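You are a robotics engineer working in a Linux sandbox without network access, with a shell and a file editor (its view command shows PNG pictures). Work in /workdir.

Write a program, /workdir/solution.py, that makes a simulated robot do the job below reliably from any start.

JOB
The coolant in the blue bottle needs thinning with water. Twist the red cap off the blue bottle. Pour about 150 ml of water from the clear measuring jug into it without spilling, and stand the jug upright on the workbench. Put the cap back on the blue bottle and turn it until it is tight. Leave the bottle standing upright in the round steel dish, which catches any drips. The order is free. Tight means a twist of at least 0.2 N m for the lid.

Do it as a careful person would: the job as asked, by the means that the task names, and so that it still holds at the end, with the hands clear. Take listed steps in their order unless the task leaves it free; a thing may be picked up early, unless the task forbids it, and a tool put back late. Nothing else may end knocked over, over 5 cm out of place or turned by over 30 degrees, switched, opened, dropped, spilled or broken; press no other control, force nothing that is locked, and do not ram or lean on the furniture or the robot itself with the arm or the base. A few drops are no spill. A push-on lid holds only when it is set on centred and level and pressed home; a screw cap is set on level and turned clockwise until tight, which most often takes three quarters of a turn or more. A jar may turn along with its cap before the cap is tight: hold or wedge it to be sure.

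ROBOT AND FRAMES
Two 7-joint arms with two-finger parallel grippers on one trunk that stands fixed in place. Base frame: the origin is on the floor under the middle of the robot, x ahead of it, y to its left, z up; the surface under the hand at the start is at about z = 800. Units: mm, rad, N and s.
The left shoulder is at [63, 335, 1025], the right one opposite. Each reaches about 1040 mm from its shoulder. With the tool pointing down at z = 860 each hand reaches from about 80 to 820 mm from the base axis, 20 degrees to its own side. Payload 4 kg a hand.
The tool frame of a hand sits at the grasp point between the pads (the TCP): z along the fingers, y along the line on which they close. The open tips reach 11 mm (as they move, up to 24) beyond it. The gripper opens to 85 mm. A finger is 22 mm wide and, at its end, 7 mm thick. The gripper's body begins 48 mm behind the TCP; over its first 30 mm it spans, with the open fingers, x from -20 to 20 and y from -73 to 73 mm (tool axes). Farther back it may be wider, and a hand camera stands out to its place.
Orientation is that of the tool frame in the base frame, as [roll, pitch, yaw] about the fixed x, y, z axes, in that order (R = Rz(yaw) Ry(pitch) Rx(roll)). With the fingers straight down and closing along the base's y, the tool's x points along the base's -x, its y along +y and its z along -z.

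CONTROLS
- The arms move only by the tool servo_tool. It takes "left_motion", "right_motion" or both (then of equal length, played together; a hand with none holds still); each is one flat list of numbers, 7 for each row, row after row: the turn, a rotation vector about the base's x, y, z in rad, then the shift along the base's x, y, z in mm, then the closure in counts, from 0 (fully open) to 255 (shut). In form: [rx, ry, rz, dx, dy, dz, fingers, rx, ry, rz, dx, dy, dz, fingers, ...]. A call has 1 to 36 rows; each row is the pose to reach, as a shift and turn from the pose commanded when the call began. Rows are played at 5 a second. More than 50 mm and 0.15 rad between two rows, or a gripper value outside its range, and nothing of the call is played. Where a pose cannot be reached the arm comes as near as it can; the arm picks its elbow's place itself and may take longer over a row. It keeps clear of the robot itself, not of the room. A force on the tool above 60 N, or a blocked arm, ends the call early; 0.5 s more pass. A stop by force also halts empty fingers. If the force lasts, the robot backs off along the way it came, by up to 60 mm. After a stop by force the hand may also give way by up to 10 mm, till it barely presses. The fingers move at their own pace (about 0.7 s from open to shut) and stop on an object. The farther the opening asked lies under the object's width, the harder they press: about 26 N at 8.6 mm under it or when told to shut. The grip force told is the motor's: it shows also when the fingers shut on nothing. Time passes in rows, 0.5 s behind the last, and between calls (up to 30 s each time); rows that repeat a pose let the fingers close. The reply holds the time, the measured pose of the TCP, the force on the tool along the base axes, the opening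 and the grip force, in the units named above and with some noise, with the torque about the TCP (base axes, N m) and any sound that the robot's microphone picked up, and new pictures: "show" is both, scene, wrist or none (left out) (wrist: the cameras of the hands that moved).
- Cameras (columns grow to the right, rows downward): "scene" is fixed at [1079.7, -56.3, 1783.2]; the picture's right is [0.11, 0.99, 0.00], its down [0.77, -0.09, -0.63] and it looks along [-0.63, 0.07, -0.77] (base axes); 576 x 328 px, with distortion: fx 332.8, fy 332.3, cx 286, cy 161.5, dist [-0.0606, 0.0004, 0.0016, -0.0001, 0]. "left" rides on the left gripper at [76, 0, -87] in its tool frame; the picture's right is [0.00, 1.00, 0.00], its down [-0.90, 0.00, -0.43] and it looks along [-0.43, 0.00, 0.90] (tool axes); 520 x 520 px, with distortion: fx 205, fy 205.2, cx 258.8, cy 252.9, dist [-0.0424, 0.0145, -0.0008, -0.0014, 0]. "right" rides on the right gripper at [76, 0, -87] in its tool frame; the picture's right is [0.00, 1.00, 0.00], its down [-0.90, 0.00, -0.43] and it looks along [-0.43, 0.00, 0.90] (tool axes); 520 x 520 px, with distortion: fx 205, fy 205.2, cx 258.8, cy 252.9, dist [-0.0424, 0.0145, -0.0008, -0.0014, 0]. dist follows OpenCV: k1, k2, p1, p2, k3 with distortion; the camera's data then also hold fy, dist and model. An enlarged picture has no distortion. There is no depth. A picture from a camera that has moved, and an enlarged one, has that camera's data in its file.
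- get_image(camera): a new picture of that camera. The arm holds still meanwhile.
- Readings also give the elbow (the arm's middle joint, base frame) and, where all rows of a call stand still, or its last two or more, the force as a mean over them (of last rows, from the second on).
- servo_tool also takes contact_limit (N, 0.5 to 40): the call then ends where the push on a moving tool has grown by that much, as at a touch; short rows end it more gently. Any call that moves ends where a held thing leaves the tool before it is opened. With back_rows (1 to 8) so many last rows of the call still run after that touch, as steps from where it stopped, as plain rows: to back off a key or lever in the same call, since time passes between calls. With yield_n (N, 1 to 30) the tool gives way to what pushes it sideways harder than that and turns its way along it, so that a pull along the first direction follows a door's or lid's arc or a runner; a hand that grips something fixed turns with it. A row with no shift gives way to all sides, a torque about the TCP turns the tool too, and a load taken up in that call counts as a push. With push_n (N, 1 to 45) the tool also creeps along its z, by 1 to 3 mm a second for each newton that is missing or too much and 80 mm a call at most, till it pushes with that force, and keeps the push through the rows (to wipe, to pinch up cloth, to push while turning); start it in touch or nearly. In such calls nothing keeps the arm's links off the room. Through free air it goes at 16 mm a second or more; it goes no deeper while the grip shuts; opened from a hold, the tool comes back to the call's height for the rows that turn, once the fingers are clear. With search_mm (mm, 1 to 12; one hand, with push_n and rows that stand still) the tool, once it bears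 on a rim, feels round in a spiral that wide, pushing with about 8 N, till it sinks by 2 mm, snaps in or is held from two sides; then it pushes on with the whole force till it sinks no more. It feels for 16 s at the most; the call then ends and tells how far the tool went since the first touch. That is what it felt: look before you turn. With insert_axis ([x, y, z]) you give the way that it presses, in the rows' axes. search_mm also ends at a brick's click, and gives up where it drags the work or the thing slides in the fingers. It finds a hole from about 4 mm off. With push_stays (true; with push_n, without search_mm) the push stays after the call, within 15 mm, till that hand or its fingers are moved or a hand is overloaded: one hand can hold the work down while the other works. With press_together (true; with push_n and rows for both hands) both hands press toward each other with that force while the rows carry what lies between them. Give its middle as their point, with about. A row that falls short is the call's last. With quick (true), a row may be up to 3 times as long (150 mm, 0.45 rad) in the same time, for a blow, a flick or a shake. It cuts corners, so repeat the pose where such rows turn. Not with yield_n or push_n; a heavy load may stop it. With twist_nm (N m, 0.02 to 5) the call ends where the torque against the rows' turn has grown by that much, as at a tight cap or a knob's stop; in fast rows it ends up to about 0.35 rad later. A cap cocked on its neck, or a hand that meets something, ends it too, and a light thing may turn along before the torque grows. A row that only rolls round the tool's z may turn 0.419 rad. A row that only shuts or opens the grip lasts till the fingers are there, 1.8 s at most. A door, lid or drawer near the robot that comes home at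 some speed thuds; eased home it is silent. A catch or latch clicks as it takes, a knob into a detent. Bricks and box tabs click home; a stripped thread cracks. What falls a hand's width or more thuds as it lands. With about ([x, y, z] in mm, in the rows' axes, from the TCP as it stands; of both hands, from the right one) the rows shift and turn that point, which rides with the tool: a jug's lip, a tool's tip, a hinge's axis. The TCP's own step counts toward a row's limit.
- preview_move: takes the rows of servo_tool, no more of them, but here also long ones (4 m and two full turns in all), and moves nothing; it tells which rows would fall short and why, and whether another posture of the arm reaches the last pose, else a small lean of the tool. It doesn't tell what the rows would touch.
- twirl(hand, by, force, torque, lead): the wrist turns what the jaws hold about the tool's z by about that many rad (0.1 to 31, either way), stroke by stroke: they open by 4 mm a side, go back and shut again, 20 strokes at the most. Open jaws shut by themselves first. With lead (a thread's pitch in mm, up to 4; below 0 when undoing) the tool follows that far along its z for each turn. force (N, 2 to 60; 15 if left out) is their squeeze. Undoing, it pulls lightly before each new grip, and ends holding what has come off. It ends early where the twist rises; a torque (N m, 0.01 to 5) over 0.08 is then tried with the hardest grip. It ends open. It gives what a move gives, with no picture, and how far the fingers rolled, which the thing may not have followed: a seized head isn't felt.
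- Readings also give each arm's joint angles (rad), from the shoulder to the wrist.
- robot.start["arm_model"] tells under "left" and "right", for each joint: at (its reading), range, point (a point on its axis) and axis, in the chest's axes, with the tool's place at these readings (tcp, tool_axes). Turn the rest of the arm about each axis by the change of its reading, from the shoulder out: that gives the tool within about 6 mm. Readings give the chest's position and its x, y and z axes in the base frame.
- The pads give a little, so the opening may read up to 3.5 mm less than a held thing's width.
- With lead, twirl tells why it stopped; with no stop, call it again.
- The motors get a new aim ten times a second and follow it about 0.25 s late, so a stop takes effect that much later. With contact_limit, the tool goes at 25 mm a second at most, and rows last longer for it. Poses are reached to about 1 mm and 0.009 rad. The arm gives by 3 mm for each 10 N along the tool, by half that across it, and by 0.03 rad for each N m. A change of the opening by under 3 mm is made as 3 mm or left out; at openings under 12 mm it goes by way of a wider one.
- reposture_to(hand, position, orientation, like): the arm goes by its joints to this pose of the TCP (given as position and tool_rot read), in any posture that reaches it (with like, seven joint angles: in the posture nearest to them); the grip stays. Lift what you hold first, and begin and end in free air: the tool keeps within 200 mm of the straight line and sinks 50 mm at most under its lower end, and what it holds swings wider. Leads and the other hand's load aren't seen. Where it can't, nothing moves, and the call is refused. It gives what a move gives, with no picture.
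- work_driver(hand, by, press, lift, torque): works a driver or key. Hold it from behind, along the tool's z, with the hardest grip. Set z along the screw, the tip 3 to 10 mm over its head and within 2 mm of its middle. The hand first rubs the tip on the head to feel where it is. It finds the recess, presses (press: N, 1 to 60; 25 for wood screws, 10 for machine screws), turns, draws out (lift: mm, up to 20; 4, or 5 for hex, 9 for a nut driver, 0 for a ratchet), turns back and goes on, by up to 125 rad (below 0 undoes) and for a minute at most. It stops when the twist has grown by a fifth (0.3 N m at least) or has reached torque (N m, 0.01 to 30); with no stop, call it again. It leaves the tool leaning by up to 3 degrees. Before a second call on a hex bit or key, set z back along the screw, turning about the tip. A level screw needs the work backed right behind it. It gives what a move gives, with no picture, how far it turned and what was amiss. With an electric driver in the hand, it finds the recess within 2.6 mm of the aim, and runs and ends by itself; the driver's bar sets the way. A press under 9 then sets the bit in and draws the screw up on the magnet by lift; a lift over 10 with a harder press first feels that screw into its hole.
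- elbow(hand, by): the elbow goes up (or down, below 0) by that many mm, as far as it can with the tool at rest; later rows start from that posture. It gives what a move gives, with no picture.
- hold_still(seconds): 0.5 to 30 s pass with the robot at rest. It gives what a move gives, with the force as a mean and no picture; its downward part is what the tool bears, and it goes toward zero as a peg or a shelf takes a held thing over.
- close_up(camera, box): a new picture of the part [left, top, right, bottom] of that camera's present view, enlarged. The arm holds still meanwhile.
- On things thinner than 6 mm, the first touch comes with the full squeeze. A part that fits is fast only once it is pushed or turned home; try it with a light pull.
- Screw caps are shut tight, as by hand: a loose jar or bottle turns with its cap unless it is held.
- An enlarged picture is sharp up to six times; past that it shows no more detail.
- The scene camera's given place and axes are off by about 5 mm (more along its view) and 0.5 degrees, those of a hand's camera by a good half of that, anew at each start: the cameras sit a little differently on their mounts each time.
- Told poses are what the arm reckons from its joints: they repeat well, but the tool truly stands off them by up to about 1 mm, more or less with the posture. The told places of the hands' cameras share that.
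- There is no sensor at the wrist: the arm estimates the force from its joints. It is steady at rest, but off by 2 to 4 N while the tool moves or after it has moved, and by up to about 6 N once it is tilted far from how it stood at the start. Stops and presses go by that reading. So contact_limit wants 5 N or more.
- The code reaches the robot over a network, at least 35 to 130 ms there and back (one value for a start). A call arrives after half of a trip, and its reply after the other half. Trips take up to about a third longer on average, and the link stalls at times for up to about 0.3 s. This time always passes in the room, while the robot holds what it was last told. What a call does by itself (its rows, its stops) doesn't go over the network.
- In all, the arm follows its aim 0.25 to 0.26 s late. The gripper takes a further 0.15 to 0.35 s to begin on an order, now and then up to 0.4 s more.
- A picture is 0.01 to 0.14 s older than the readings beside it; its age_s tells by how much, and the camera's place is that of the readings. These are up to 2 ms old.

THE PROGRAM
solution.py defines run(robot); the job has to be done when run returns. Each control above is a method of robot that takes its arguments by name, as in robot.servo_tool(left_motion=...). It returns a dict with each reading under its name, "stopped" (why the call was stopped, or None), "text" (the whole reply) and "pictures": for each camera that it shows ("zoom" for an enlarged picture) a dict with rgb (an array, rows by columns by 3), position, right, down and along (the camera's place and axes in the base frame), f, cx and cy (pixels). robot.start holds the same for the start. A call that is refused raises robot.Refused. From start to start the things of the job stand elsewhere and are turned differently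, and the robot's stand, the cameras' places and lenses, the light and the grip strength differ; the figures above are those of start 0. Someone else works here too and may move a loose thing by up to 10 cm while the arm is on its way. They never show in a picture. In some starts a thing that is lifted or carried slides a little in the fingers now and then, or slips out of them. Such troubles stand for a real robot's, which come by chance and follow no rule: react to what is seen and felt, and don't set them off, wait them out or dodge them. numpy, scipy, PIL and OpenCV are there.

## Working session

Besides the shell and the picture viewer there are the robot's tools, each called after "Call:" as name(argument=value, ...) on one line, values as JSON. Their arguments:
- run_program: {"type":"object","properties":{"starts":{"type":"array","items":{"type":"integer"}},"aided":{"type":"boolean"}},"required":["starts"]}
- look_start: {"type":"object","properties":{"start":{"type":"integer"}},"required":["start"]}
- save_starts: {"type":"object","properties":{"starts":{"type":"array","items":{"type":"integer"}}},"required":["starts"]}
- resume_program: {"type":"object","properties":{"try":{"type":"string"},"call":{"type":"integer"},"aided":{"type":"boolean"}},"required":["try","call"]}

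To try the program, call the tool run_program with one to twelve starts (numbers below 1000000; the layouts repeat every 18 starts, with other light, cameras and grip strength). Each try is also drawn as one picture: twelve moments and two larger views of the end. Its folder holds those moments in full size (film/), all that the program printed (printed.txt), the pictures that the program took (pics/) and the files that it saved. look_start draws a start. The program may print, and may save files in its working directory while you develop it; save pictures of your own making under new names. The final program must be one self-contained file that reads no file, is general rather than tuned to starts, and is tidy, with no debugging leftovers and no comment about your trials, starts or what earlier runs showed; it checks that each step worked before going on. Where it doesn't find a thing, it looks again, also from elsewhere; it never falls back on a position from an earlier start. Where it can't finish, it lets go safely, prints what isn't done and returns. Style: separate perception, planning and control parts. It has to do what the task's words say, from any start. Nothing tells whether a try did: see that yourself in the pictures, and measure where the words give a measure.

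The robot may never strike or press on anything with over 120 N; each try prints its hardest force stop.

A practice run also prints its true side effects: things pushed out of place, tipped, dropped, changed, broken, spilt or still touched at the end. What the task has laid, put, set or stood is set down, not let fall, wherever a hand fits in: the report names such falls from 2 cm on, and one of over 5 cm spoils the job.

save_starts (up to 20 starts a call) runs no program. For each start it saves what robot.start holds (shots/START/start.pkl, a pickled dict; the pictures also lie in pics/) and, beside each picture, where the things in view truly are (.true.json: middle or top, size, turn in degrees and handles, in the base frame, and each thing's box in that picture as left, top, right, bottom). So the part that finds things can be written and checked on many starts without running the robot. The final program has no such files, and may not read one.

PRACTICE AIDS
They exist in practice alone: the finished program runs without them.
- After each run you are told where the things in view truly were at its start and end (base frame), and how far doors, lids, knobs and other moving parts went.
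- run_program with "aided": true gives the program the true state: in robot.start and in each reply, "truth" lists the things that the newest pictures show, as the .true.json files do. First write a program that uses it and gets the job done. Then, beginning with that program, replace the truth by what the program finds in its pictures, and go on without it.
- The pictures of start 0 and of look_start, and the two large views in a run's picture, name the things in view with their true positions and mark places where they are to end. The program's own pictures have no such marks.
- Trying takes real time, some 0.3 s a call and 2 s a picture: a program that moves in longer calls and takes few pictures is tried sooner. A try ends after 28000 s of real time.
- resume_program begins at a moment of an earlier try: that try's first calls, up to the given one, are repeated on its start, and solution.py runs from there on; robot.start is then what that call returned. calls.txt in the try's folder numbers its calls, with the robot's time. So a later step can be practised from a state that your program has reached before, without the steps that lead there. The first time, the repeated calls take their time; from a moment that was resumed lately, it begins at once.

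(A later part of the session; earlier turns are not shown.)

```bash
cd /workdir && ls && wc -l src/* && cat build.sh && cat src/10_head.py src/20_perception.py
```

```text
build.sh
dev
pics
runs
shots
solution.py
src
start0
v
  122 src/10_head.py
  366 src/20_perception.py
  205 src/30_planning.py
  146 src/40_control.py
  375 src/50_job.py
   76 src/90_dev.py
 1290 total
#!/bin/sh
cd /workdir
if [ "$1" = final ]; then cat src/[1-5]0_*.py > solution.py; else cat src/[1-5]0_*.py src/90_dev.py $2 > solution.py; fi
python3 -c "import solution"
"""Thin the coolant: uncap the bottle, pour 150 ml of water in, recap it, stand it in the dish.

Units are mm, degrees, N and ml; places are in the base frame unless said otherwise.
"""
import math
import warnings
from dataclasses import dataclass
from functools import cached_property

import cv2
import numpy as np
from scipy.ndimage import distance_transform_edt, map_coordinates
from scipy.optimize import least_squares
from scipy.spatial.transform import Rotation

# ----------------------------------------------------------------------------------------------
# The job and the shapes of its things
# ----------------------------------------------------------------------------------------------

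DOSE = 150.0
BENCH = 800.0

CAP_RADIUS, CAP_HEIGHT = 20.0, 22.0
BOTTLE_LENGTH, BOTTLE_WIDTH = 117.0, 58.0
SHOULDER_HEIGHT, NECK_TOP, MOUTH_HEIGHT, BOTTLE_HEIGHT = 145.0, 210.0, 223.0, 226.0
NECK_RADIUS = 17.0

DISH_RADIUS, DISH_HEIGHT, DISH_FLOOR = 74.0, 42.0, 14.0

# The jug's own frame: origin under the middle of its body, x toward the spout, z up.
JUG_HEIGHT, JUG_FLOOR, RIM_RADIUS = 145.0, 3.5, 58.2
SPOUT_LENGTH, SPOUT_WIDTH = 12.1, 17.0
HANDLE_REACH, HANDLE_TOP, HANDLE_WIDTH = 100.0, 135.0, 21.0
LIP = np.array([72.5, 0.0, 144.5])

UP = np.array([0.0, 0.0, 1.0])


class Failed(Exception):
    """A step did not work and cannot be put right."""


def unit(v):
    return np.asarray(v, float) / np.linalg.norm(v)


def wrap(angle):
    return (angle + 180.0) % 360.0 - 180.0


def at(xy, z):
    return np.array([xy[0], xy[1], z], float)


def toward(angle):
    return np.array([math.cos(math.radians(angle)), math.sin(math.radians(angle)), 0.0])


def bearing(v):
    return math.degrees(math.atan2(v[1], v[0]))


def gap(a, b):
    """Distance between two places as seen from above."""
    return math.hypot(a[0] - b[0], a[1] - b[1])


def rotation(vector):
    return Rotation.from_rotvec(vector).as_matrix()


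def turn_between(old, new):
    return Rotation.from_matrix(new @ old.T).as_rotvec()


def about_y(angle):
    return rotation([0.0, math.radians(angle), 0.0])


def about_z(angle):
    return rotation([0.0, 0.0, math.radians(angle)])


def ring(radius, z, count=72):
    a = np.arange(count) * 2 * np.pi / count
    return np.column_stack([radius * np.cos(a), radius * np.sin(a), np.full(count, float(z))])


def jug_inner_radius(height):
    return 49.0 + 0.06 * height


def jug_rim(count=180):
    """The rim's middle line and its outward normals, in the jug's frame."""
    angle = wrap(np.arange(count) * 360.0 / count)
    points = ring(RIM_RADIUS + SPOUT_LENGTH * np.exp(-(angle / SPOUT_WIDTH) ** 2), JUG_HEIGHT, count)
    normals = np.cross(np.roll(points, -1, 0) - np.roll(points, 1, 0), UP)
    return points, normals / np.linalg.norm(normals, axis=1, keepdims=True)


def bottle_outline(place, yaw):
    """Points whose hull is the standing bottle."""
    circle = ring(1.0, 0.0, 24)
    body = np.sign(circle) * np.abs(circle) ** 0.4 * [BOTTLE_LENGTH / 2, BOTTLE_WIDTH / 2, 0]
    points = np.vstack([body, body + SHOULDER_HEIGHT * UP, body * [0.7, 0.85, 0] + 185 * UP,
                        ring(CAP_RADIUS, BOTTLE_HEIGHT, 24)])
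    return points @ about_z(yaw).T + at(place, BENCH)


@dataclass
class Bottle:
    place: np.ndarray
    yaw: float


@dataclass
class Jug:
    place: np.ndarray
    yaw: float
    score: float


# ----------------------------------------------------------------------------------------------
# Perception: from pictures to places
# ----------------------------------------------------------------------------------------------

class Mount:
    """How far a hand camera truly sits off its given place: shift and turn in its own axes."""

    def __init__(self):
        self.error = np.zeros(6)


class View:
    """A picture with the geometry of its camera."""

    def __init__(self, picture, mount):
        self.picture, self.mount = picture, mount
        self.focal = np.array([picture["f"], picture.get("fy", picture["f"])], float)
        self.centre = np.array([picture["cx"], picture["cy"]], float)
        self.dist = picture.get("dist")
        given = np.column_stack([picture["right"], picture["down"], picture["along"]])
        self.given_axes = Rotation.from_matrix(given).as_matrix()

    @property
    def origin(self):
        return self.picture["position"] + self.given_axes @ self.mount.error[:3]

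    @property
    def axes(self):
        return self.given_axes @ rotation(self.mount.error[3:])

    def _distortion(self, xy):
        k1, k2, p1, p2, k3 = self.dist
        x, y = xy[..., 0], xy[..., 1]
        r2 = x * x + y * y
        radial = r2 * (k1 + r2 * (k2 + r2 * k3))
        return np.stack([x * radial + 2 * p1 * x * y + p2 * (r2 + 2 * x * x),
                         y * radial + p1 * (r2 + 2 * y * y) + 2 * p2 * x * y], -1)

    def project(self, points):
        local = (np.asarray(points) - self.origin) @ self.axes
        xy = np.clip(local[..., :2] / np.maximum(local[..., 2:], 1e-3), -2.5, 2.5)
        if self.dist is not None:
            xy = xy + self._distortion(xy)
        return xy * self.focal + self.centre

    def rays(self, pixels):
        xy = seen = (np.asarray(pixels, float) - self.centre) / self.focal
        for _ in range(0 if self.dist is None else 8):
            xy = seen - self._distortion(xy)
        return np.concatenate([xy, np.ones_like(xy[..., :1])], -1) @ self.axes.T

    def on_plane(self, pixels, z):
        rays, origin = self.rays(pixels), self.origin
        return origin + rays * (z - origin[2]) / rays[..., 2:]

    def scale(self, point):
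        """Pixels for each mm at a point."""
        return self.focal[0] / max((point - self.origin) @ self.axes[:, 2], 1.0)

    def sample(self, image, points):
        """An image's values where these points show; NaN outside the picture."""
        pixels = self.project(points)
        return map_coordinates(image, [pixels[..., 1], pixels[..., 0]], order=1, cval=np.nan)

    def silhouette(self, points):
        mask = np.zeros(self.smooth.shape[:2], np.uint8)
        hull = cv2.convexHull(np.round(self.project(points) * 8).astype(np.int32))
        return cv2.fillConvexPoly(mask, hull, 1, shift=3)

    @cached_property
    def smooth(self):
        rgb = np.asarray(self.picture["rgb"], np.float32)
        return cv2.GaussianBlur(rgb, (0, 0), 1.0 if self.dist is None else 0.6)

    @cached_property
    def red(self):
        r, g, b = cv2.split(self.smooth)
        return np.minimum(r - g, r - 2 * g + b) / (r + g + b + 30)

    @cached_property
    def blue(self):
        r, g, b = cv2.split(self.smooth)
        return np.minimum(b - r, 2 * (b - g)) / (r + g + b + 30)

    @cached_property
    def haze(self):
        """Blue against yellow: low on wood, raised by clear plastic, water and steel."""
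        r, g, b = cv2.split(self.smooth)
        return np.minimum((b + 2) / ((r + g) / 2 + 2), 1.2)

    @cached_property
    def warmth(self):
        """Red against green: higher on wood than on steel or on the floor."""
        r, g, _ = cv2.split(cv2.GaussianBlur(self.smooth, (0, 0), 0.7))
        return np.log((r + 2) / (g + 2))

    @cached_property
    def fingers(self):
        """Where the camera's own gripper hides the room."""
        dark = (self.smooth.max(2) < 75) & (self.haze > 0.8)
        dark[:int(self.centre[1])] = False
        _, labels = cv2.connectedComponents(dark.astype(np.uint8))
        own = np.isin(labels, labels[-10:]) & dark
        return cv2.dilate(own.astype(np.uint8), np.ones((15, 15), np.uint8)) > 0


class Grid:
    """A square of the room as seen from straight above."""

    def __init__(self, centre, half, step):
        self.step = step
        ticks = np.arange(-half, half + step / 2, step)
        self.xy = np.stack(np.meshgrid(ticks + centre[0], ticks + centre[1], indexing="ij"), -1)

    def points(self, z):
        return np.concatenate([self.xy, np.full_like(self.xy[..., :1], z)], -1)

    def band_mean(self, image, inner, outer):
        """Round each cell, the mean of the known values between two radii, and their share."""
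        n = int(outer / self.step) + 1
        radius = np.hypot(*np.mgrid[-n:n + 1, -n:n + 1]) * self.step
        kernel = ((radius >= inner) & (radius <= outer)).astype(np.float32)
        kernel /= kernel.sum()
        known = np.isfinite(image).astype(np.float32)
        share = cv2.filter2D(known, -1, kernel, borderType=cv2.BORDER_CONSTANT)
        total = cv2.filter2D(np.nan_to_num(image).astype(np.float32), -1, kernel,
                             borderType=cv2.BORDER_CONSTANT)
        return total / np.maximum(share, 1e-3), share

    def peaks(self, score, floor, spacing, count):
        score, found = score.copy(), []
        while len(found) < count and score.max() > floor:
            place = self.xy[np.unravel_index(score.argmax(), score.shape)]
            found.append(place)
            score[np.linalg.norm(self.xy - place, axis=-1) < spacing] = -np.inf
        return found


def blobs(mask, least):
    contours, _ = cv2.findContours(mask.astype(np.uint8), cv2.RETR_EXTERNAL, cv2.CHAIN_APPROX_NONE)
    return [c[:, 0].astype(float) for c in contours if cv2.contourArea(c) >= least]


def peak_offsets(profiles, offsets):
    """For each profile, where it peaks and how high."""
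    profiles = np.nan_to_num(profiles)
    rows = np.arange(len(profiles))
    k = profiles[:, 1:-1].argmax(1) + 1
    before, top, after = profiles[rows, k - 1], profiles[rows, k], profiles[rows, k + 1]
    fraction = np.clip(0.5 * (after - before) / np.maximum(2 * top - before - after, 1e-6), -1, 1)
    return offsets[k] + fraction * (offsets[1] - offsets[0]), top


# The cap and the bottle

def cap_misfit(view, contour, top):
    """How far the rays of a contour pass outside an upright cap with this top."""
    upper = view.on_plane(contour, top[2] - 1.0)[:, :2] - top[:2]
    lower = view.on_plane(contour, top[2] - CAP_HEIGHT)[:, :2] - top[:2]
    along = lower - upper
    share = np.clip(-(upper * along).sum(1) / np.maximum((along * along).sum(1), 1e-9), 0, 1)
    return np.linalg.norm(upper + share[:, None] * along, axis=1) - CAP_RADIUS


def find_caps(view, top_z):
    """Every red thing that has the outline of the cap with its top at this height."""
    caps = []
    for contour in blobs(cv2.morphologyEx(np.uint8(view.red > 0.1), cv2.MORPH_CLOSE, np.ones((3, 3))), 25):
        if view.rays(contour)[:, 2].max() > -0.3:
            continue
        guess = view.on_plane(contour.mean(0), top_z - CAP_HEIGHT / 2)
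        size = math.sqrt(cv2.contourArea(np.float32(contour))) / view.scale(guess)
        if not 20 < size < 70:
            continue
        contour = contour[::len(contour) // 120 + 1]
        fit = least_squares(lambda xy: cap_misfit(view, contour, at(xy, top_z)), guess[:2],
                            loss="cauchy", f_scale=1.0)
        if np.mean(np.abs(fit.fun) < 2.0 + 1.0 / view.scale(guess)) > 0.6:
            caps.append((at(fit.x, top_z), contour))
    return caps


def find_bottle(view):
    """The red cap that stands on a blue body, and how that body is turned."""
    blue = view.blue > 0.1
    best = None
    for top, contour in find_caps(view, BENCH + BOTTLE_HEIGHT):
        def overlap(yaw):
            inside = view.silhouette(bottle_outline(top, yaw)) > 0
            return (blue[inside].sum() - 0.2 * inside.sum()) / view.scale(top) ** 2
        coarse = max(range(0, 180, 10), key=overlap)
        yaws = coarse + np.arange(-10, 11.0)
        scores = np.array([overlap(yaw) for yaw in yaws])
        if scores.max() > 300 and (best is None or scores.max() > best[0]):
            best = scores.max(), Bottle(top[:2], yaws[scores > 0.99 * scores.max()].mean())


def calibrate(mount, sightings, top):
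    """Find a camera's mount error from outlines of one cap, seen from several sides."""
    spread = np.array([3.0, 3.0, 4.0, 0.006, 0.006, 0.006])

    def residuals(x):
        mount.error = x[:6] * spread
        place = at(x[6:], top[2])
        outlines = [cap_misfit(view, contour, place) for view, contour in sightings]
        return np.concatenate(outlines + [0.5 * x[:6]])

    fit = least_squares(residuals, np.r_[mount.error / spread, top[:2]], loss="soft_l1", f_scale=0.5)
    residuals(fit.x)
    return fit.x[6:], np.median(np.abs(fit.fun))


# The jug and the dish

def grey_discs(view, grid, radius):
    """How much each cell looks like the middle of a grey disc that lies a little over wood."""
    hidden = view.fingers | (view.blue > 0.1)
    image = view.sample(np.where(hidden, np.nan, view.haze), grid.points(BENCH + DISH_HEIGHT))
    core, _ = grid.band_mean(image, 0, 0.6 * radius)
    inside, seen_inside = grid.band_mean(image, 0.6 * radius, radius - 4)
    outside, seen_outside = grid.band_mean(image, radius + 4, radius + 18)
    seen = np.clip(3 * np.minimum(seen_inside, seen_outside) - 1, 0, 1)
    return seen * (np.minimum(core, inside) - outside)


def likely_dishes(view, grid):
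    return grid.peaks(grey_discs(view, grid, DISH_RADIUS), 0.1, 80, 3)


def likely_jugs(view, grid):
    """Places where there may be a disc of water, smaller than the dish."""
    water, dish = grey_discs(view, grid, jug_inner_radius(DISH_HEIGHT)), grey_discs(view, grid, DISH_RADIUS)
    for place in grid.peaks(dish, 0.18, 80, 1):
        water[np.linalg.norm(grid.xy - place, axis=-1) < DISH_RADIUS + 20] = 0
    return grid.peaks(water, 0.04, 60, 8)


def rim_ridge(view, points, normals):
    """How much paler the picture is on a line than on both sides of it."""
    side = normals * max(2.2, 1.5 / view.scale(points.reshape(-1, 3).mean(0)))
    beside = np.maximum(view.sample(view.haze, points - side), view.sample(view.haze, points + side))
    return np.nan_to_num(view.sample(view.haze, points) - beside)


def find_jug(view, near, reach):
    """Fit the rim, with its spout, and the handle to a close view from above."""
    z = BENCH + JUG_HEIGHT
    grid = Grid(near, reach + 70, 1.0)
    image = np.nan_to_num(view.sample(view.haze, grid.points(z)), nan=1.0).astype(np.float32)
    ridge = np.minimum(cv2.morphologyEx(image, cv2.MORPH_TOPHAT, np.ones((6, 6))), 0.06)
    votes = (grid.band_mean(ridge, RIM_RADIUS - 1.5, RIM_RADIUS + 1.5)[0]
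             - grid.band_mean(ridge, RIM_RADIUS + 3, RIM_RADIUS + 7)[0])
    votes[np.linalg.norm(grid.xy - near[:2], axis=-1) > reach] = -1
    fits = [fit_jug(view, place) for place in grid.peaks(votes, 0.0, 10, 3)]
    best = max(fits, key=lambda jug: jug.score, default=None)
    return best if best and best.score > 0.5 else None


def fit_jug(view, place):
    rim, normals = jug_rim()
    offsets = np.arange(-4, 4.1, 0.25)
    along = np.linspace(RIM_RADIUS + 8, HANDLE_REACH - 10, 8)
    handle = np.stack(np.meshgrid(-along, [-16, -6, 0, 6, 16], [HANDLE_TOP], indexing="ij"), -1)[:, :, 0]

    def profiles(place, yaw, part=slice(None)):
        turn = about_z(yaw)
        outward = (normals[part] @ turn.T)[:, None]
        line = (rim[part] @ turn.T + at(place, BENCH))[:, None]
        return rim_ridge(view, line + offsets[:, None] * outward, outward)

    def evidence(yaw):
        spout = np.clip(profiles(place, yaw, np.arange(-8, 9))[:, 8:-8].max(1), 0, 0.04).mean()
        grey = view.sample(view.haze, handle @ about_z(yaw).T + at(place, BENCH))
        raised = np.nan_to_num(grey[:, 1:4].mean(1) - np.maximum(grey[:, 0], grey[:, 4]))
        return spout + 0.5 * np.clip(raised, -0.03, 0.08).mean()

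    yaw = max(np.arange(0, 360, 3.0), key=evidence)
    for _ in range(3):
        shift, height = peak_offsets(profiles(place, yaw), offsets)
        turn = about_z(yaw)
        outward, line = normals @ turn.T, rim @ turn.T
        lever = np.cross(line, outward)[:, 2] * math.pi / 180
        terms = np.column_stack([outward[:, :2], lever, np.ones(len(rim))])
        weight = np.clip(height / 0.03, 0, 1)
        fit = least_squares(lambda x: weight * (terms @ x - shift), np.zeros(4), loss="cauchy", f_scale=0.3)
        place, yaw = place + fit.x[:2], yaw + fit.x[2]
    score = np.mean((height > 0.012) & (np.abs(terms @ fit.x - shift) < 0.8))
    return Jug(place, wrap(yaw), score)


def water_level(view, jug):
    """Height of the water's edge on the jug's far wall, seen through the opening."""
    away = bearing(jug.place - view.origin[:2])
    outward = np.array([toward(away + a) for a in np.arange(-55, 56, 2.0)])
    heights = np.arange(6, 110, 0.25)
    wall = outward[:, None] * jug_inner_radius(heights)[:, None] + heights[:, None] * UP
    grey = view.sample(view.haze, wall + at(jug.place, BENCH))
    drop = np.clip(np.nan_to_num(grey[:, :-16] - grey[:, 16:]), -0.2, 0.3)
    level, height = peak_offsets(drop.mean(0)[None], heights[8:-8])
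    return level[0], height[0]


def find_dish(view, near, reach):
    """The middle of the dish's rim in a close view."""
    z = BENCH + DISH_HEIGHT
    grid = Grid(near, reach + 100, 2.0)
    image = view.sample(view.haze, grid.points(z))
    votes = (grid.band_mean(image, DISH_RADIUS - 10, DISH_RADIUS - 2)[0]
             - grid.band_mean(image, DISH_RADIUS + 2, DISH_RADIUS + 10)[0])
    votes[np.linalg.norm(grid.xy - near[:2], axis=-1) > reach] = -1
    outward = ring(1.0, 0.0, 120)
    offsets = np.arange(-8, 8.1, 0.5)
    best = None
    for place in grid.peaks(votes, 0.0, 15, 3):
        for _ in range(3):
            line = outward[:, None] * (DISH_RADIUS + offsets)[:, None] + at(place, z)
            grey = view.sample(view.haze, line)
            shift, height = peak_offsets(grey[:, :-6] - grey[:, 6:], offsets[3:-3])
            terms = np.column_stack([outward[:, :2], np.ones(len(outward))])
            weight = np.clip(height / 0.15, 0, 1)
            fit = least_squares(lambda x: np.r_[weight * (terms @ x - shift), x[2]], np.zeros(3),
                                loss="cauchy", f_scale=0.7)
            place = place + fit.x[:2]
        score = np.mean((height > 0.06) & (np.abs(terms @ fit.x - shift) < 1.5))
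        if best is None or score > best[1]:
            best = place, score
    return best[0] if best and best[1] > 0.4 else None


# The bench

class BenchMap:
    """Where the bench is bare wood, the bottle left aside."""

    def __init__(self, views, bottle):
        self.grid = grid = Grid(bottle.place, 450, 5.0)
        cells = grid.points(BENCH)
        distance = np.linalg.norm(grid.xy - bottle.place, axis=-1)
        bare, taken = distance < 130, np.zeros(distance.shape, bool)
        for view in views:
            outline = view.silhouette(bottle_outline(bottle.place, bottle.yaw))
            hidden = view.fingers | (cv2.dilate(outline, np.ones((17, 17))) > 0)
            warmth = view.sample(np.where(hidden, np.nan, view.warmth), cells)
            wood = np.nanpercentile(warmth[distance < 200], 55)
            bare |= np.isfinite(warmth)
            taken |= (warmth < wood - 0.065) | (warmth > wood + 0.25)
        count, labels = cv2.connectedComponents(np.uint8(taken))
        taken &= np.bincount(labels.ravel(), minlength=count)[labels] > 4
        bulky = cv2.morphologyEx(np.uint8(taken), cv2.MORPH_OPEN, np.ones((7, 7)))
        self._clear = distance_transform_edt(bare & ~taken) * grid.step
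        self._clear_of_bulk = distance_transform_edt(bulky == 0) * grid.step

    def _look_up(self, table, places):
        index = (np.asarray(places)[..., :2] - self.grid.xy[0, 0]) / self.grid.step
        return map_coordinates(table, [index[..., 0], index[..., 1]], order=1, cval=0.0)

    def room(self, places):
        """How far bare wood reaches round these places."""
        return self._look_up(self._clear, places)

    def headroom(self, places):
        """The same, with slim things that lie flat counted as bare."""
        return self._look_up(self._clear_of_bulk, places)
```

```bash
cd /workdir && cat src/30_planning.py src/40_control.py
```

```text
# ----------------------------------------------------------------------------------------------
# Planning: from places to poses of the tool
# ----------------------------------------------------------------------------------------------

SAFE_HEIGHT = BENCH + BOTTLE_HEIGHT + 55
LOOK_HEIGHT = BENCH + 430
SIDE_HEADING = -95.0
POUR_YAW = 180.0


def tool_axes(heading, lean=0.0):
    """Fingers down and the camera toward the heading; a lean swings the fingers that way."""
    return about_z(heading) @ about_y(-lean) @ np.diag([1.0, -1.0, -1.0])


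def swing_and_heading(axes):
    """Split tool axes into a swing away from straight down and a heading."""
    sideways = np.cross(-UP, axes[:, 2])
    swing = sideways / np.sinc(math.acos(np.clip(-axes[2, 2], -1, 1)) / math.pi)
    return swing, bearing(rotation(-swing) @ axes[:, 0])


def cap_pose(top, heading, lean=0.0):
    """The pose in which the pads lie on the sides of a cap, clear of what is under it."""
    axes = tool_axes(heading, lean)
    return top + (0.06 * lean - 9.0) * UP - 11.0 * axes[:, 2], axes


def side_pose(bottle, back=0.0):
    """The level pose that takes the bottle's flat faces from the left, camera on top."""
    heading = SIDE_HEADING + wrap(2 * (bottle.yaw - SIDE_HEADING)) / 2
    return at(bottle.place, BENCH + 122) - (32 + back) * toward(heading), tool_axes(heading, 90)


class Reach:
    """What an arm can reach, and how its wrist is wound there."""

    def __init__(self, start, name):
        model = start["arm_model"][name]
        joints = np.array(model["point"]) @ np.array(start["chest axes"]) + start["chest position"]
        local = np.array(model["point"])
        self.shoulder = at(joints[0], joints[1, 2])
        self.span = np.linalg.norm(joints[3] - joints[1]) + np.linalg.norm(joints[5] - joints[3]) - 25
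        self.hand = np.linalg.norm(local[5] - model["tcp"])
        self.sense = 1 if name == "right" else -1

    def allows(self, position, axes):
        return np.linalg.norm(position - self.hand * axes[:, 2] - self.shoulder) < self.span

    def outward(self, place):
        return bearing(np.asarray(place)[:2] - self.shoulder[:2])

    def sweep(self, start, end, roll):
        """Poses between two, turning the way that keeps the last joint, now at roll, in range."""
        (swing0, heading0), (swing1, heading1) = swing_and_heading(start[1]), swing_and_heading(end[1])
        wound = self.sense * math.degrees(roll)
        wound += wrap(heading0 - self.outward(start[0]) - wound)
        target = wrap(heading1 - self.outward(end[0]))
        count = 2 + int(abs(target - wound) / 7 + np.linalg.norm(swing1 - swing0) / 0.15)
        poses = []
        for k in np.linspace(0, 1, count)[1:]:
            position = start[0] + k * (end[0] - start[0])
            heading = self.outward(position) + wound + k * (target - wound)
            poses.append((position, rotation(swing0 + k * (swing1 - swing0)) @ tool_axes(heading)))
        return poses

    def viewpoint(self, target, camera, height):
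        """The pose that puts the camera over a target, or as nearly over it as the arm allows."""
        offset, along = camera
        heading = self.outward(target)
        for back in range(0, 400, 15):
            lean = math.degrees(math.atan2(-along[0], along[2]) + math.atan2(back, height - BENCH))
            axes = tool_axes(heading, lean)
            position = at(target, height) - back * toward(heading) - axes @ offset
            if self.allows(position, axes):
                return position, axes
        return None

    def least_lean(self, tops, heading):
        """The least lean with which the hand gets to all these cap tops."""
        for lean in range(0, 50, 5):
            if all(self.allows(*cap_pose(top, heading, lean)) for top in tops):
                return lean
        raise Failed("the bottle's place is out of reach")


def from_segment(points, a, b):
    """Distance of points from a line segment, as seen from above."""
    points, a, along = points[..., :2], a[:2], (b - a)[:2]
    share = np.clip((points - a) @ along / max(along @ along, 1e-9), 0, 1)
    return np.linalg.norm(points - a - share[..., None] * along, axis=-1)


def from_jug(points, jug):
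    middle, ahead = at(jug.place, 0), toward(jug.yaw)
    body = from_segment(points, middle, middle + 14 * ahead) - RIM_RADIUS - 2
    return np.minimum(body, from_segment(points, middle, middle - (HANDLE_REACH - 10) * ahead) - 12)


def from_held_bottle(points, bottle):
    """Distance from the bottle and from the hand that holds it by its side."""
    middle, ahead = at(bottle.place, 0), side_pose(bottle)[1][:, 2]
    body = from_segment(points, middle - 32 * ahead, middle + 32 * ahead) - 33
    return np.minimum(body, from_segment(points, middle - 110 * ahead, middle - 400 * ahead) - 75)


def handy_place(left, right):
    return (left.shoulder + right.shoulder)[:2] / 2 + [420, 20]


def choose_work_spot(bench, jug, left, right):
    """Bare bench for the bottle that suits both arms and leaves room round the jug."""
    handy = handy_place(left, right)
    spots = Grid(handy, 120, 10.0).xy.reshape(-1, 2)
    cost = (np.linalg.norm(spots - handy, axis=1)
            + 3 * np.maximum(290 - np.linalg.norm(spots - jug.place, axis=1), 0)
            + 10 * np.maximum(75 - bench.room(spots), 0))
    for spot in spots[cost.argsort()]:
        if bench.room(spot[None])[0] > 50 and right.allows(at(spot, SAFE_HEIGHT), tool_axes(0)):
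            return spot
    raise Failed("there is no free place to work")


def hand_clearance(places, heading, bottle, jug):
    """The least gap between a hand that points down at these places and the tall things."""
    outline = [(x, y, 0) for x, y in [(0, 0), (-45, 0), (-25, 70), (25, 70), (-25, -70), (25, -70),
                                      (60, 45), (60, -45), (100, 40), (100, -40), (100, 0)]]
    points = places[:, None] + (np.array(outline) @ about_z(heading).T)[:, :2]
    return np.minimum(from_held_bottle(points, bottle), from_jug(points, jug)).min(1)


def choose_cap_spot(bench, bottle, jug, reach):
    """Bare bench for the cap, with the hand's heading there."""
    spots = Grid(bottle.place, 260, 10.0).xy.reshape(-1, 2)
    spots = spots[[reach.allows(at(spot, SAFE_HEIGHT), tool_axes(0)) for spot in spots]]
    best = (-np.inf,)
    for heading in reach.outward(bottle.place) + np.arange(-135, 121, 15):
        merit = (np.minimum(hand_clearance(spots, heading, bottle, jug), 50)
                 + 2 * np.minimum(bench.room(spots) - 60, 0) - 0.02 * np.linalg.norm(spots - bottle.place, axis=1))
        if merit.max() > best[0]:
            best = merit.max(), spots[merit.argmax()], heading
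    if best[0] < 0:
        raise Failed("there is no free place for the cap")
    return best[1:]


def choose_cap_heading(place, bottle, jug, reach):
    headings = reach.outward(place) + np.arange(-150, 151, 10)
    room = np.array([hand_clearance(place[None, :2], heading, bottle, jug)[0] for heading in headings])
    if room.max() < 0:
        raise Failed("the hand has no room at the cap")
    return headings[(np.minimum(room, 50) - 0.02 * np.abs(headings - reach.outward(place))).argmax()]


def choose_route(start, end, bench, jug):
    """Places to pass so that a bottle carried low keeps away from the jug and bulky things."""
    def cost(via):
        line = np.vstack([np.linspace(start, via, 15), np.linspace(via, end, 15)])
        between = (np.linalg.norm(line - end, axis=1) > DISH_RADIUS + 90) & (np.linalg.norm(line - start, axis=1) > 60)
        return (gap(start, via) + gap(via, end) + 3 * np.maximum(100 - from_jug(line, jug), 0).sum()
                + 0.5 * np.maximum(75 - bench.headroom(line), 0)[between].sum())

    middle = (start + end) / 2
    return [min(Grid(middle, 150, 15.0).xy.reshape(-1, 2), key=lambda via: cost(via) + 0.05 * gap(via, middle)), end]


@dataclass
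class JugHold:
    """The tool's pose in the jug's frame: one finger inside the wall, one behind the handle."""
    position: np.ndarray
    axes: np.ndarray

    @classmethod
    def planned(cls):
        return cls(np.array([-77.0, 0.0, 122.0]), tool_axes(-90))

    def standing(self, place, yaw, lift=0.0):
        return at(place, BENCH + lift) + about_z(yaw) @ self.position, about_z(yaw) @ self.axes

    def pouring(self, lip, tilt):
        jug = about_z(POUR_YAW) @ about_y(tilt)
        return lip + jug @ (self.position - LIP), jug @ self.axes


def volume_at_level(level):
    heights = np.linspace(JUG_FLOOR, level, 50)
    return np.mean(np.pi * jug_inner_radius(heights) ** 2) * (level - JUG_FLOOR) / 1000


def tilt_that_keeps(volume):
    """The tilt at which just this much water stays in the jug."""
    heights = np.arange(JUG_FLOOR + 0.25, JUG_HEIGHT, 0.5)
    radius = jug_inner_radius(heights)
    tilts = np.arange(85.0, 5.0, -0.5)
    edge = LIP[0] - 1.5 - (LIP[2] - heights) / np.tan(np.radians(tilts))[:, None]
    half = np.arccos(np.clip(edge / radius, -1, 1))
    kept = (radius ** 2 * (half - np.sin(half) * np.cos(half))).sum(1) * 0.5 / 1000
    return float(np.interp(volume, kept, tilts))


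def lip_over_mouth(tilt):
    """Where the lip is held while pouring, from the middle of the mouth."""
    return -3.0 * toward(POUR_YAW) + (14.0 + 0.5 * max(52.0 - tilt, 0.0)) * UP


# ----------------------------------------------------------------------------------------------
# Control: moving the arms and taking pictures
# ----------------------------------------------------------------------------------------------

OPEN, SHUT = 0, 255
MAX_ROWS = 36


class Interrupted(Failed):
    """A move ended early."""


class Arm:
    """One arm with its gripper and camera."""

    def __init__(self, robot, readings, name):
        self.robot, self.readings, self.name = robot, readings, name
        self.reach = Reach(robot.start, name)
        self.mount = Mount()
        self.closure = OPEN
        self.first_view = first = View(robot.start["pictures"][name], self.mount)
        self.camera_offset = (first.origin - self.position) @ self.axes
        self.camera_axes = self.axes.T @ first.axes

    def read(self, key):
        return np.array(self.readings[f"{self.name}_{key}"], float)

    @property
    def position(self):
        return self.read("position")

    @property
    def axes(self):
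        return Rotation.from_euler("xyz", self.read("tool_rot")).as_matrix()

    @property
    def pose(self):
        return self.position, self.axes

    def holds(self, width, slack=4.0):
        return self.closure == SHUT and abs(self.read("opening") - width) < slack

    def _note(self, reply):
        self.readings.update({key: value for key, value in reply.items() if value is not None})
        return reply.get("stopped")

    def _servo(self, rows, **options):
        motion = {f"{self.name}_motion": [float(x) for row in rows for x in (*row, self.closure)]}
        return self._note(self.robot.servo_tool(**motion, **options))

    def _play(self, poses, speed, spin, **options):
        """Go through poses at no more than these speeds; tell why it was stopped, if it was."""
        steps = [self.pose]
        for position, axes in poses:
            shift, turn = position - steps[-1][0], turn_between(steps[-1][1], axes)
            count = math.ceil(5 * max(np.linalg.norm(shift) / speed, math.degrees(np.linalg.norm(turn)) / spin, 0.1))
            origin, base = steps[-1]
            steps += [(origin + k * shift, rotation(k * turn) @ base) for k in np.arange(1, count + 1) / count]
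        steps = steps[1:]
        while steps:
            rows = [np.r_[turn_between(self.axes, axes), position - self.position]
                    for position, axes in steps[:MAX_ROWS]]
            count = next((k for k, row in enumerate(rows) if np.linalg.norm(row[:3]) > 2.8), len(rows))
            stopped = self._servo(rows[:count], **options)
            if stopped:
                return stopped
            position, axes = steps[count - 1]
            if np.linalg.norm(position - self.position) > 12 or np.linalg.norm(turn_between(self.axes, axes)) > 0.12:
                raise Interrupted(f"the {self.name} hand fell short of its pose")
            steps = steps[count:]
        return None

    def follow(self, poses, speed=200.0, spin=36.0):
        stopped = self._play(poses, speed, spin)
        if stopped:
            raise Interrupted(stopped)

    def move(self, position, axes=None, speed=200.0, spin=36.0):
        self.follow([(position, self.axes if axes is None else axes)], speed, spin)

    def rise(self, by, speed=200.0):
        self.move(self.position + by * UP, speed=speed)

    def feel(self, position, axes=None, speed=25.0, limit=7.0):
        """Go toward a pose and stop at a touch; tell whether there was one."""
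        pose = position, self.axes if axes is None else axes
        return bool(self._play([pose], speed, 20.0, contact_limit=limit))

    def sweep(self, position, axes, speed=200.0, spin=36.0):
        self.follow(self.reach.sweep(self.pose, (position, axes), self.read("joint angles")[6]), speed, spin)

    def travel(self, position, axes):
        """Go up over everything on the bench, and across to over a pose."""
        if self.position[2] < SAFE_HEIGHT - 15:
            self.move(at(self.position, SAFE_HEIGHT - 10))
        self.sweep(at(position, max(position[2], SAFE_HEIGHT - 10)), axes)

    def reposture(self, position, axes, like):
        with warnings.catch_warnings():
            warnings.simplefilter("ignore")
            angles = Rotation.from_matrix(axes).as_euler("xyz")
        stopped = self._note(self.robot.reposture_to(
            hand=self.name, position=position.tolist(), orientation=angles.tolist(), like=list(like)))
        if stopped:
            raise Interrupted(stopped)

    def keep_elbow_up(self):
        lack = BENCH + 220 - self.read("elbow")[2]
        if lack > 20:
            self._note(self.robot.elbow(hand=self.name, by=float(lack)))

    def grip(self, closure):
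        self.closure = closure
        self._servo([np.zeros(6)] * 2)

    def twirl(self, **options):
        reply = self.robot.twirl(hand=self.name, **options)
        self._note(reply)
        self.closure = SHUT if self.read("gripper_force") > 5 else OPEN
        return reply

    def wait(self, seconds):
        self._note(self.robot.hold_still(seconds=seconds))

    def look(self):
        return View(self.robot.get_image(camera=self.name)["pictures"][self.name], self.mount)

    def look_closely(self, point, radius):
        """An enlarged picture of what lies within a radius of a point."""
        axes = self.axes @ self.camera_axes
        lens = View(dict(self.first_view.picture, position=self.position + self.axes @ self.camera_offset,
                         right=axes[:, 0], down=axes[:, 1], along=axes[:, 2]), self.mount)
        size = np.array(self.first_view.picture["rgb"].shape[1::-1])
        half = int(np.clip(radius * lens.scale(point), 30, size.min() / 2 - 1))
        middle = np.clip(np.round(lens.project(point)), half, size - half).astype(int)
        box = [*(middle - half).tolist(), *(middle + half).tolist()]
        return View(self.robot.close_up(camera=self.name, box=box)["pictures"]["zoom"], self.mount)

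    def go_to_look(self, place, height=LOOK_HEIGHT):
        """Bring the camera over a place; tell whether the arm gets there."""
        pose = self.reach.viewpoint(place, (self.camera_offset, self.camera_axes[:, 2]), height)
        if pose:
            self.travel(*pose)
        return pose is not None
```

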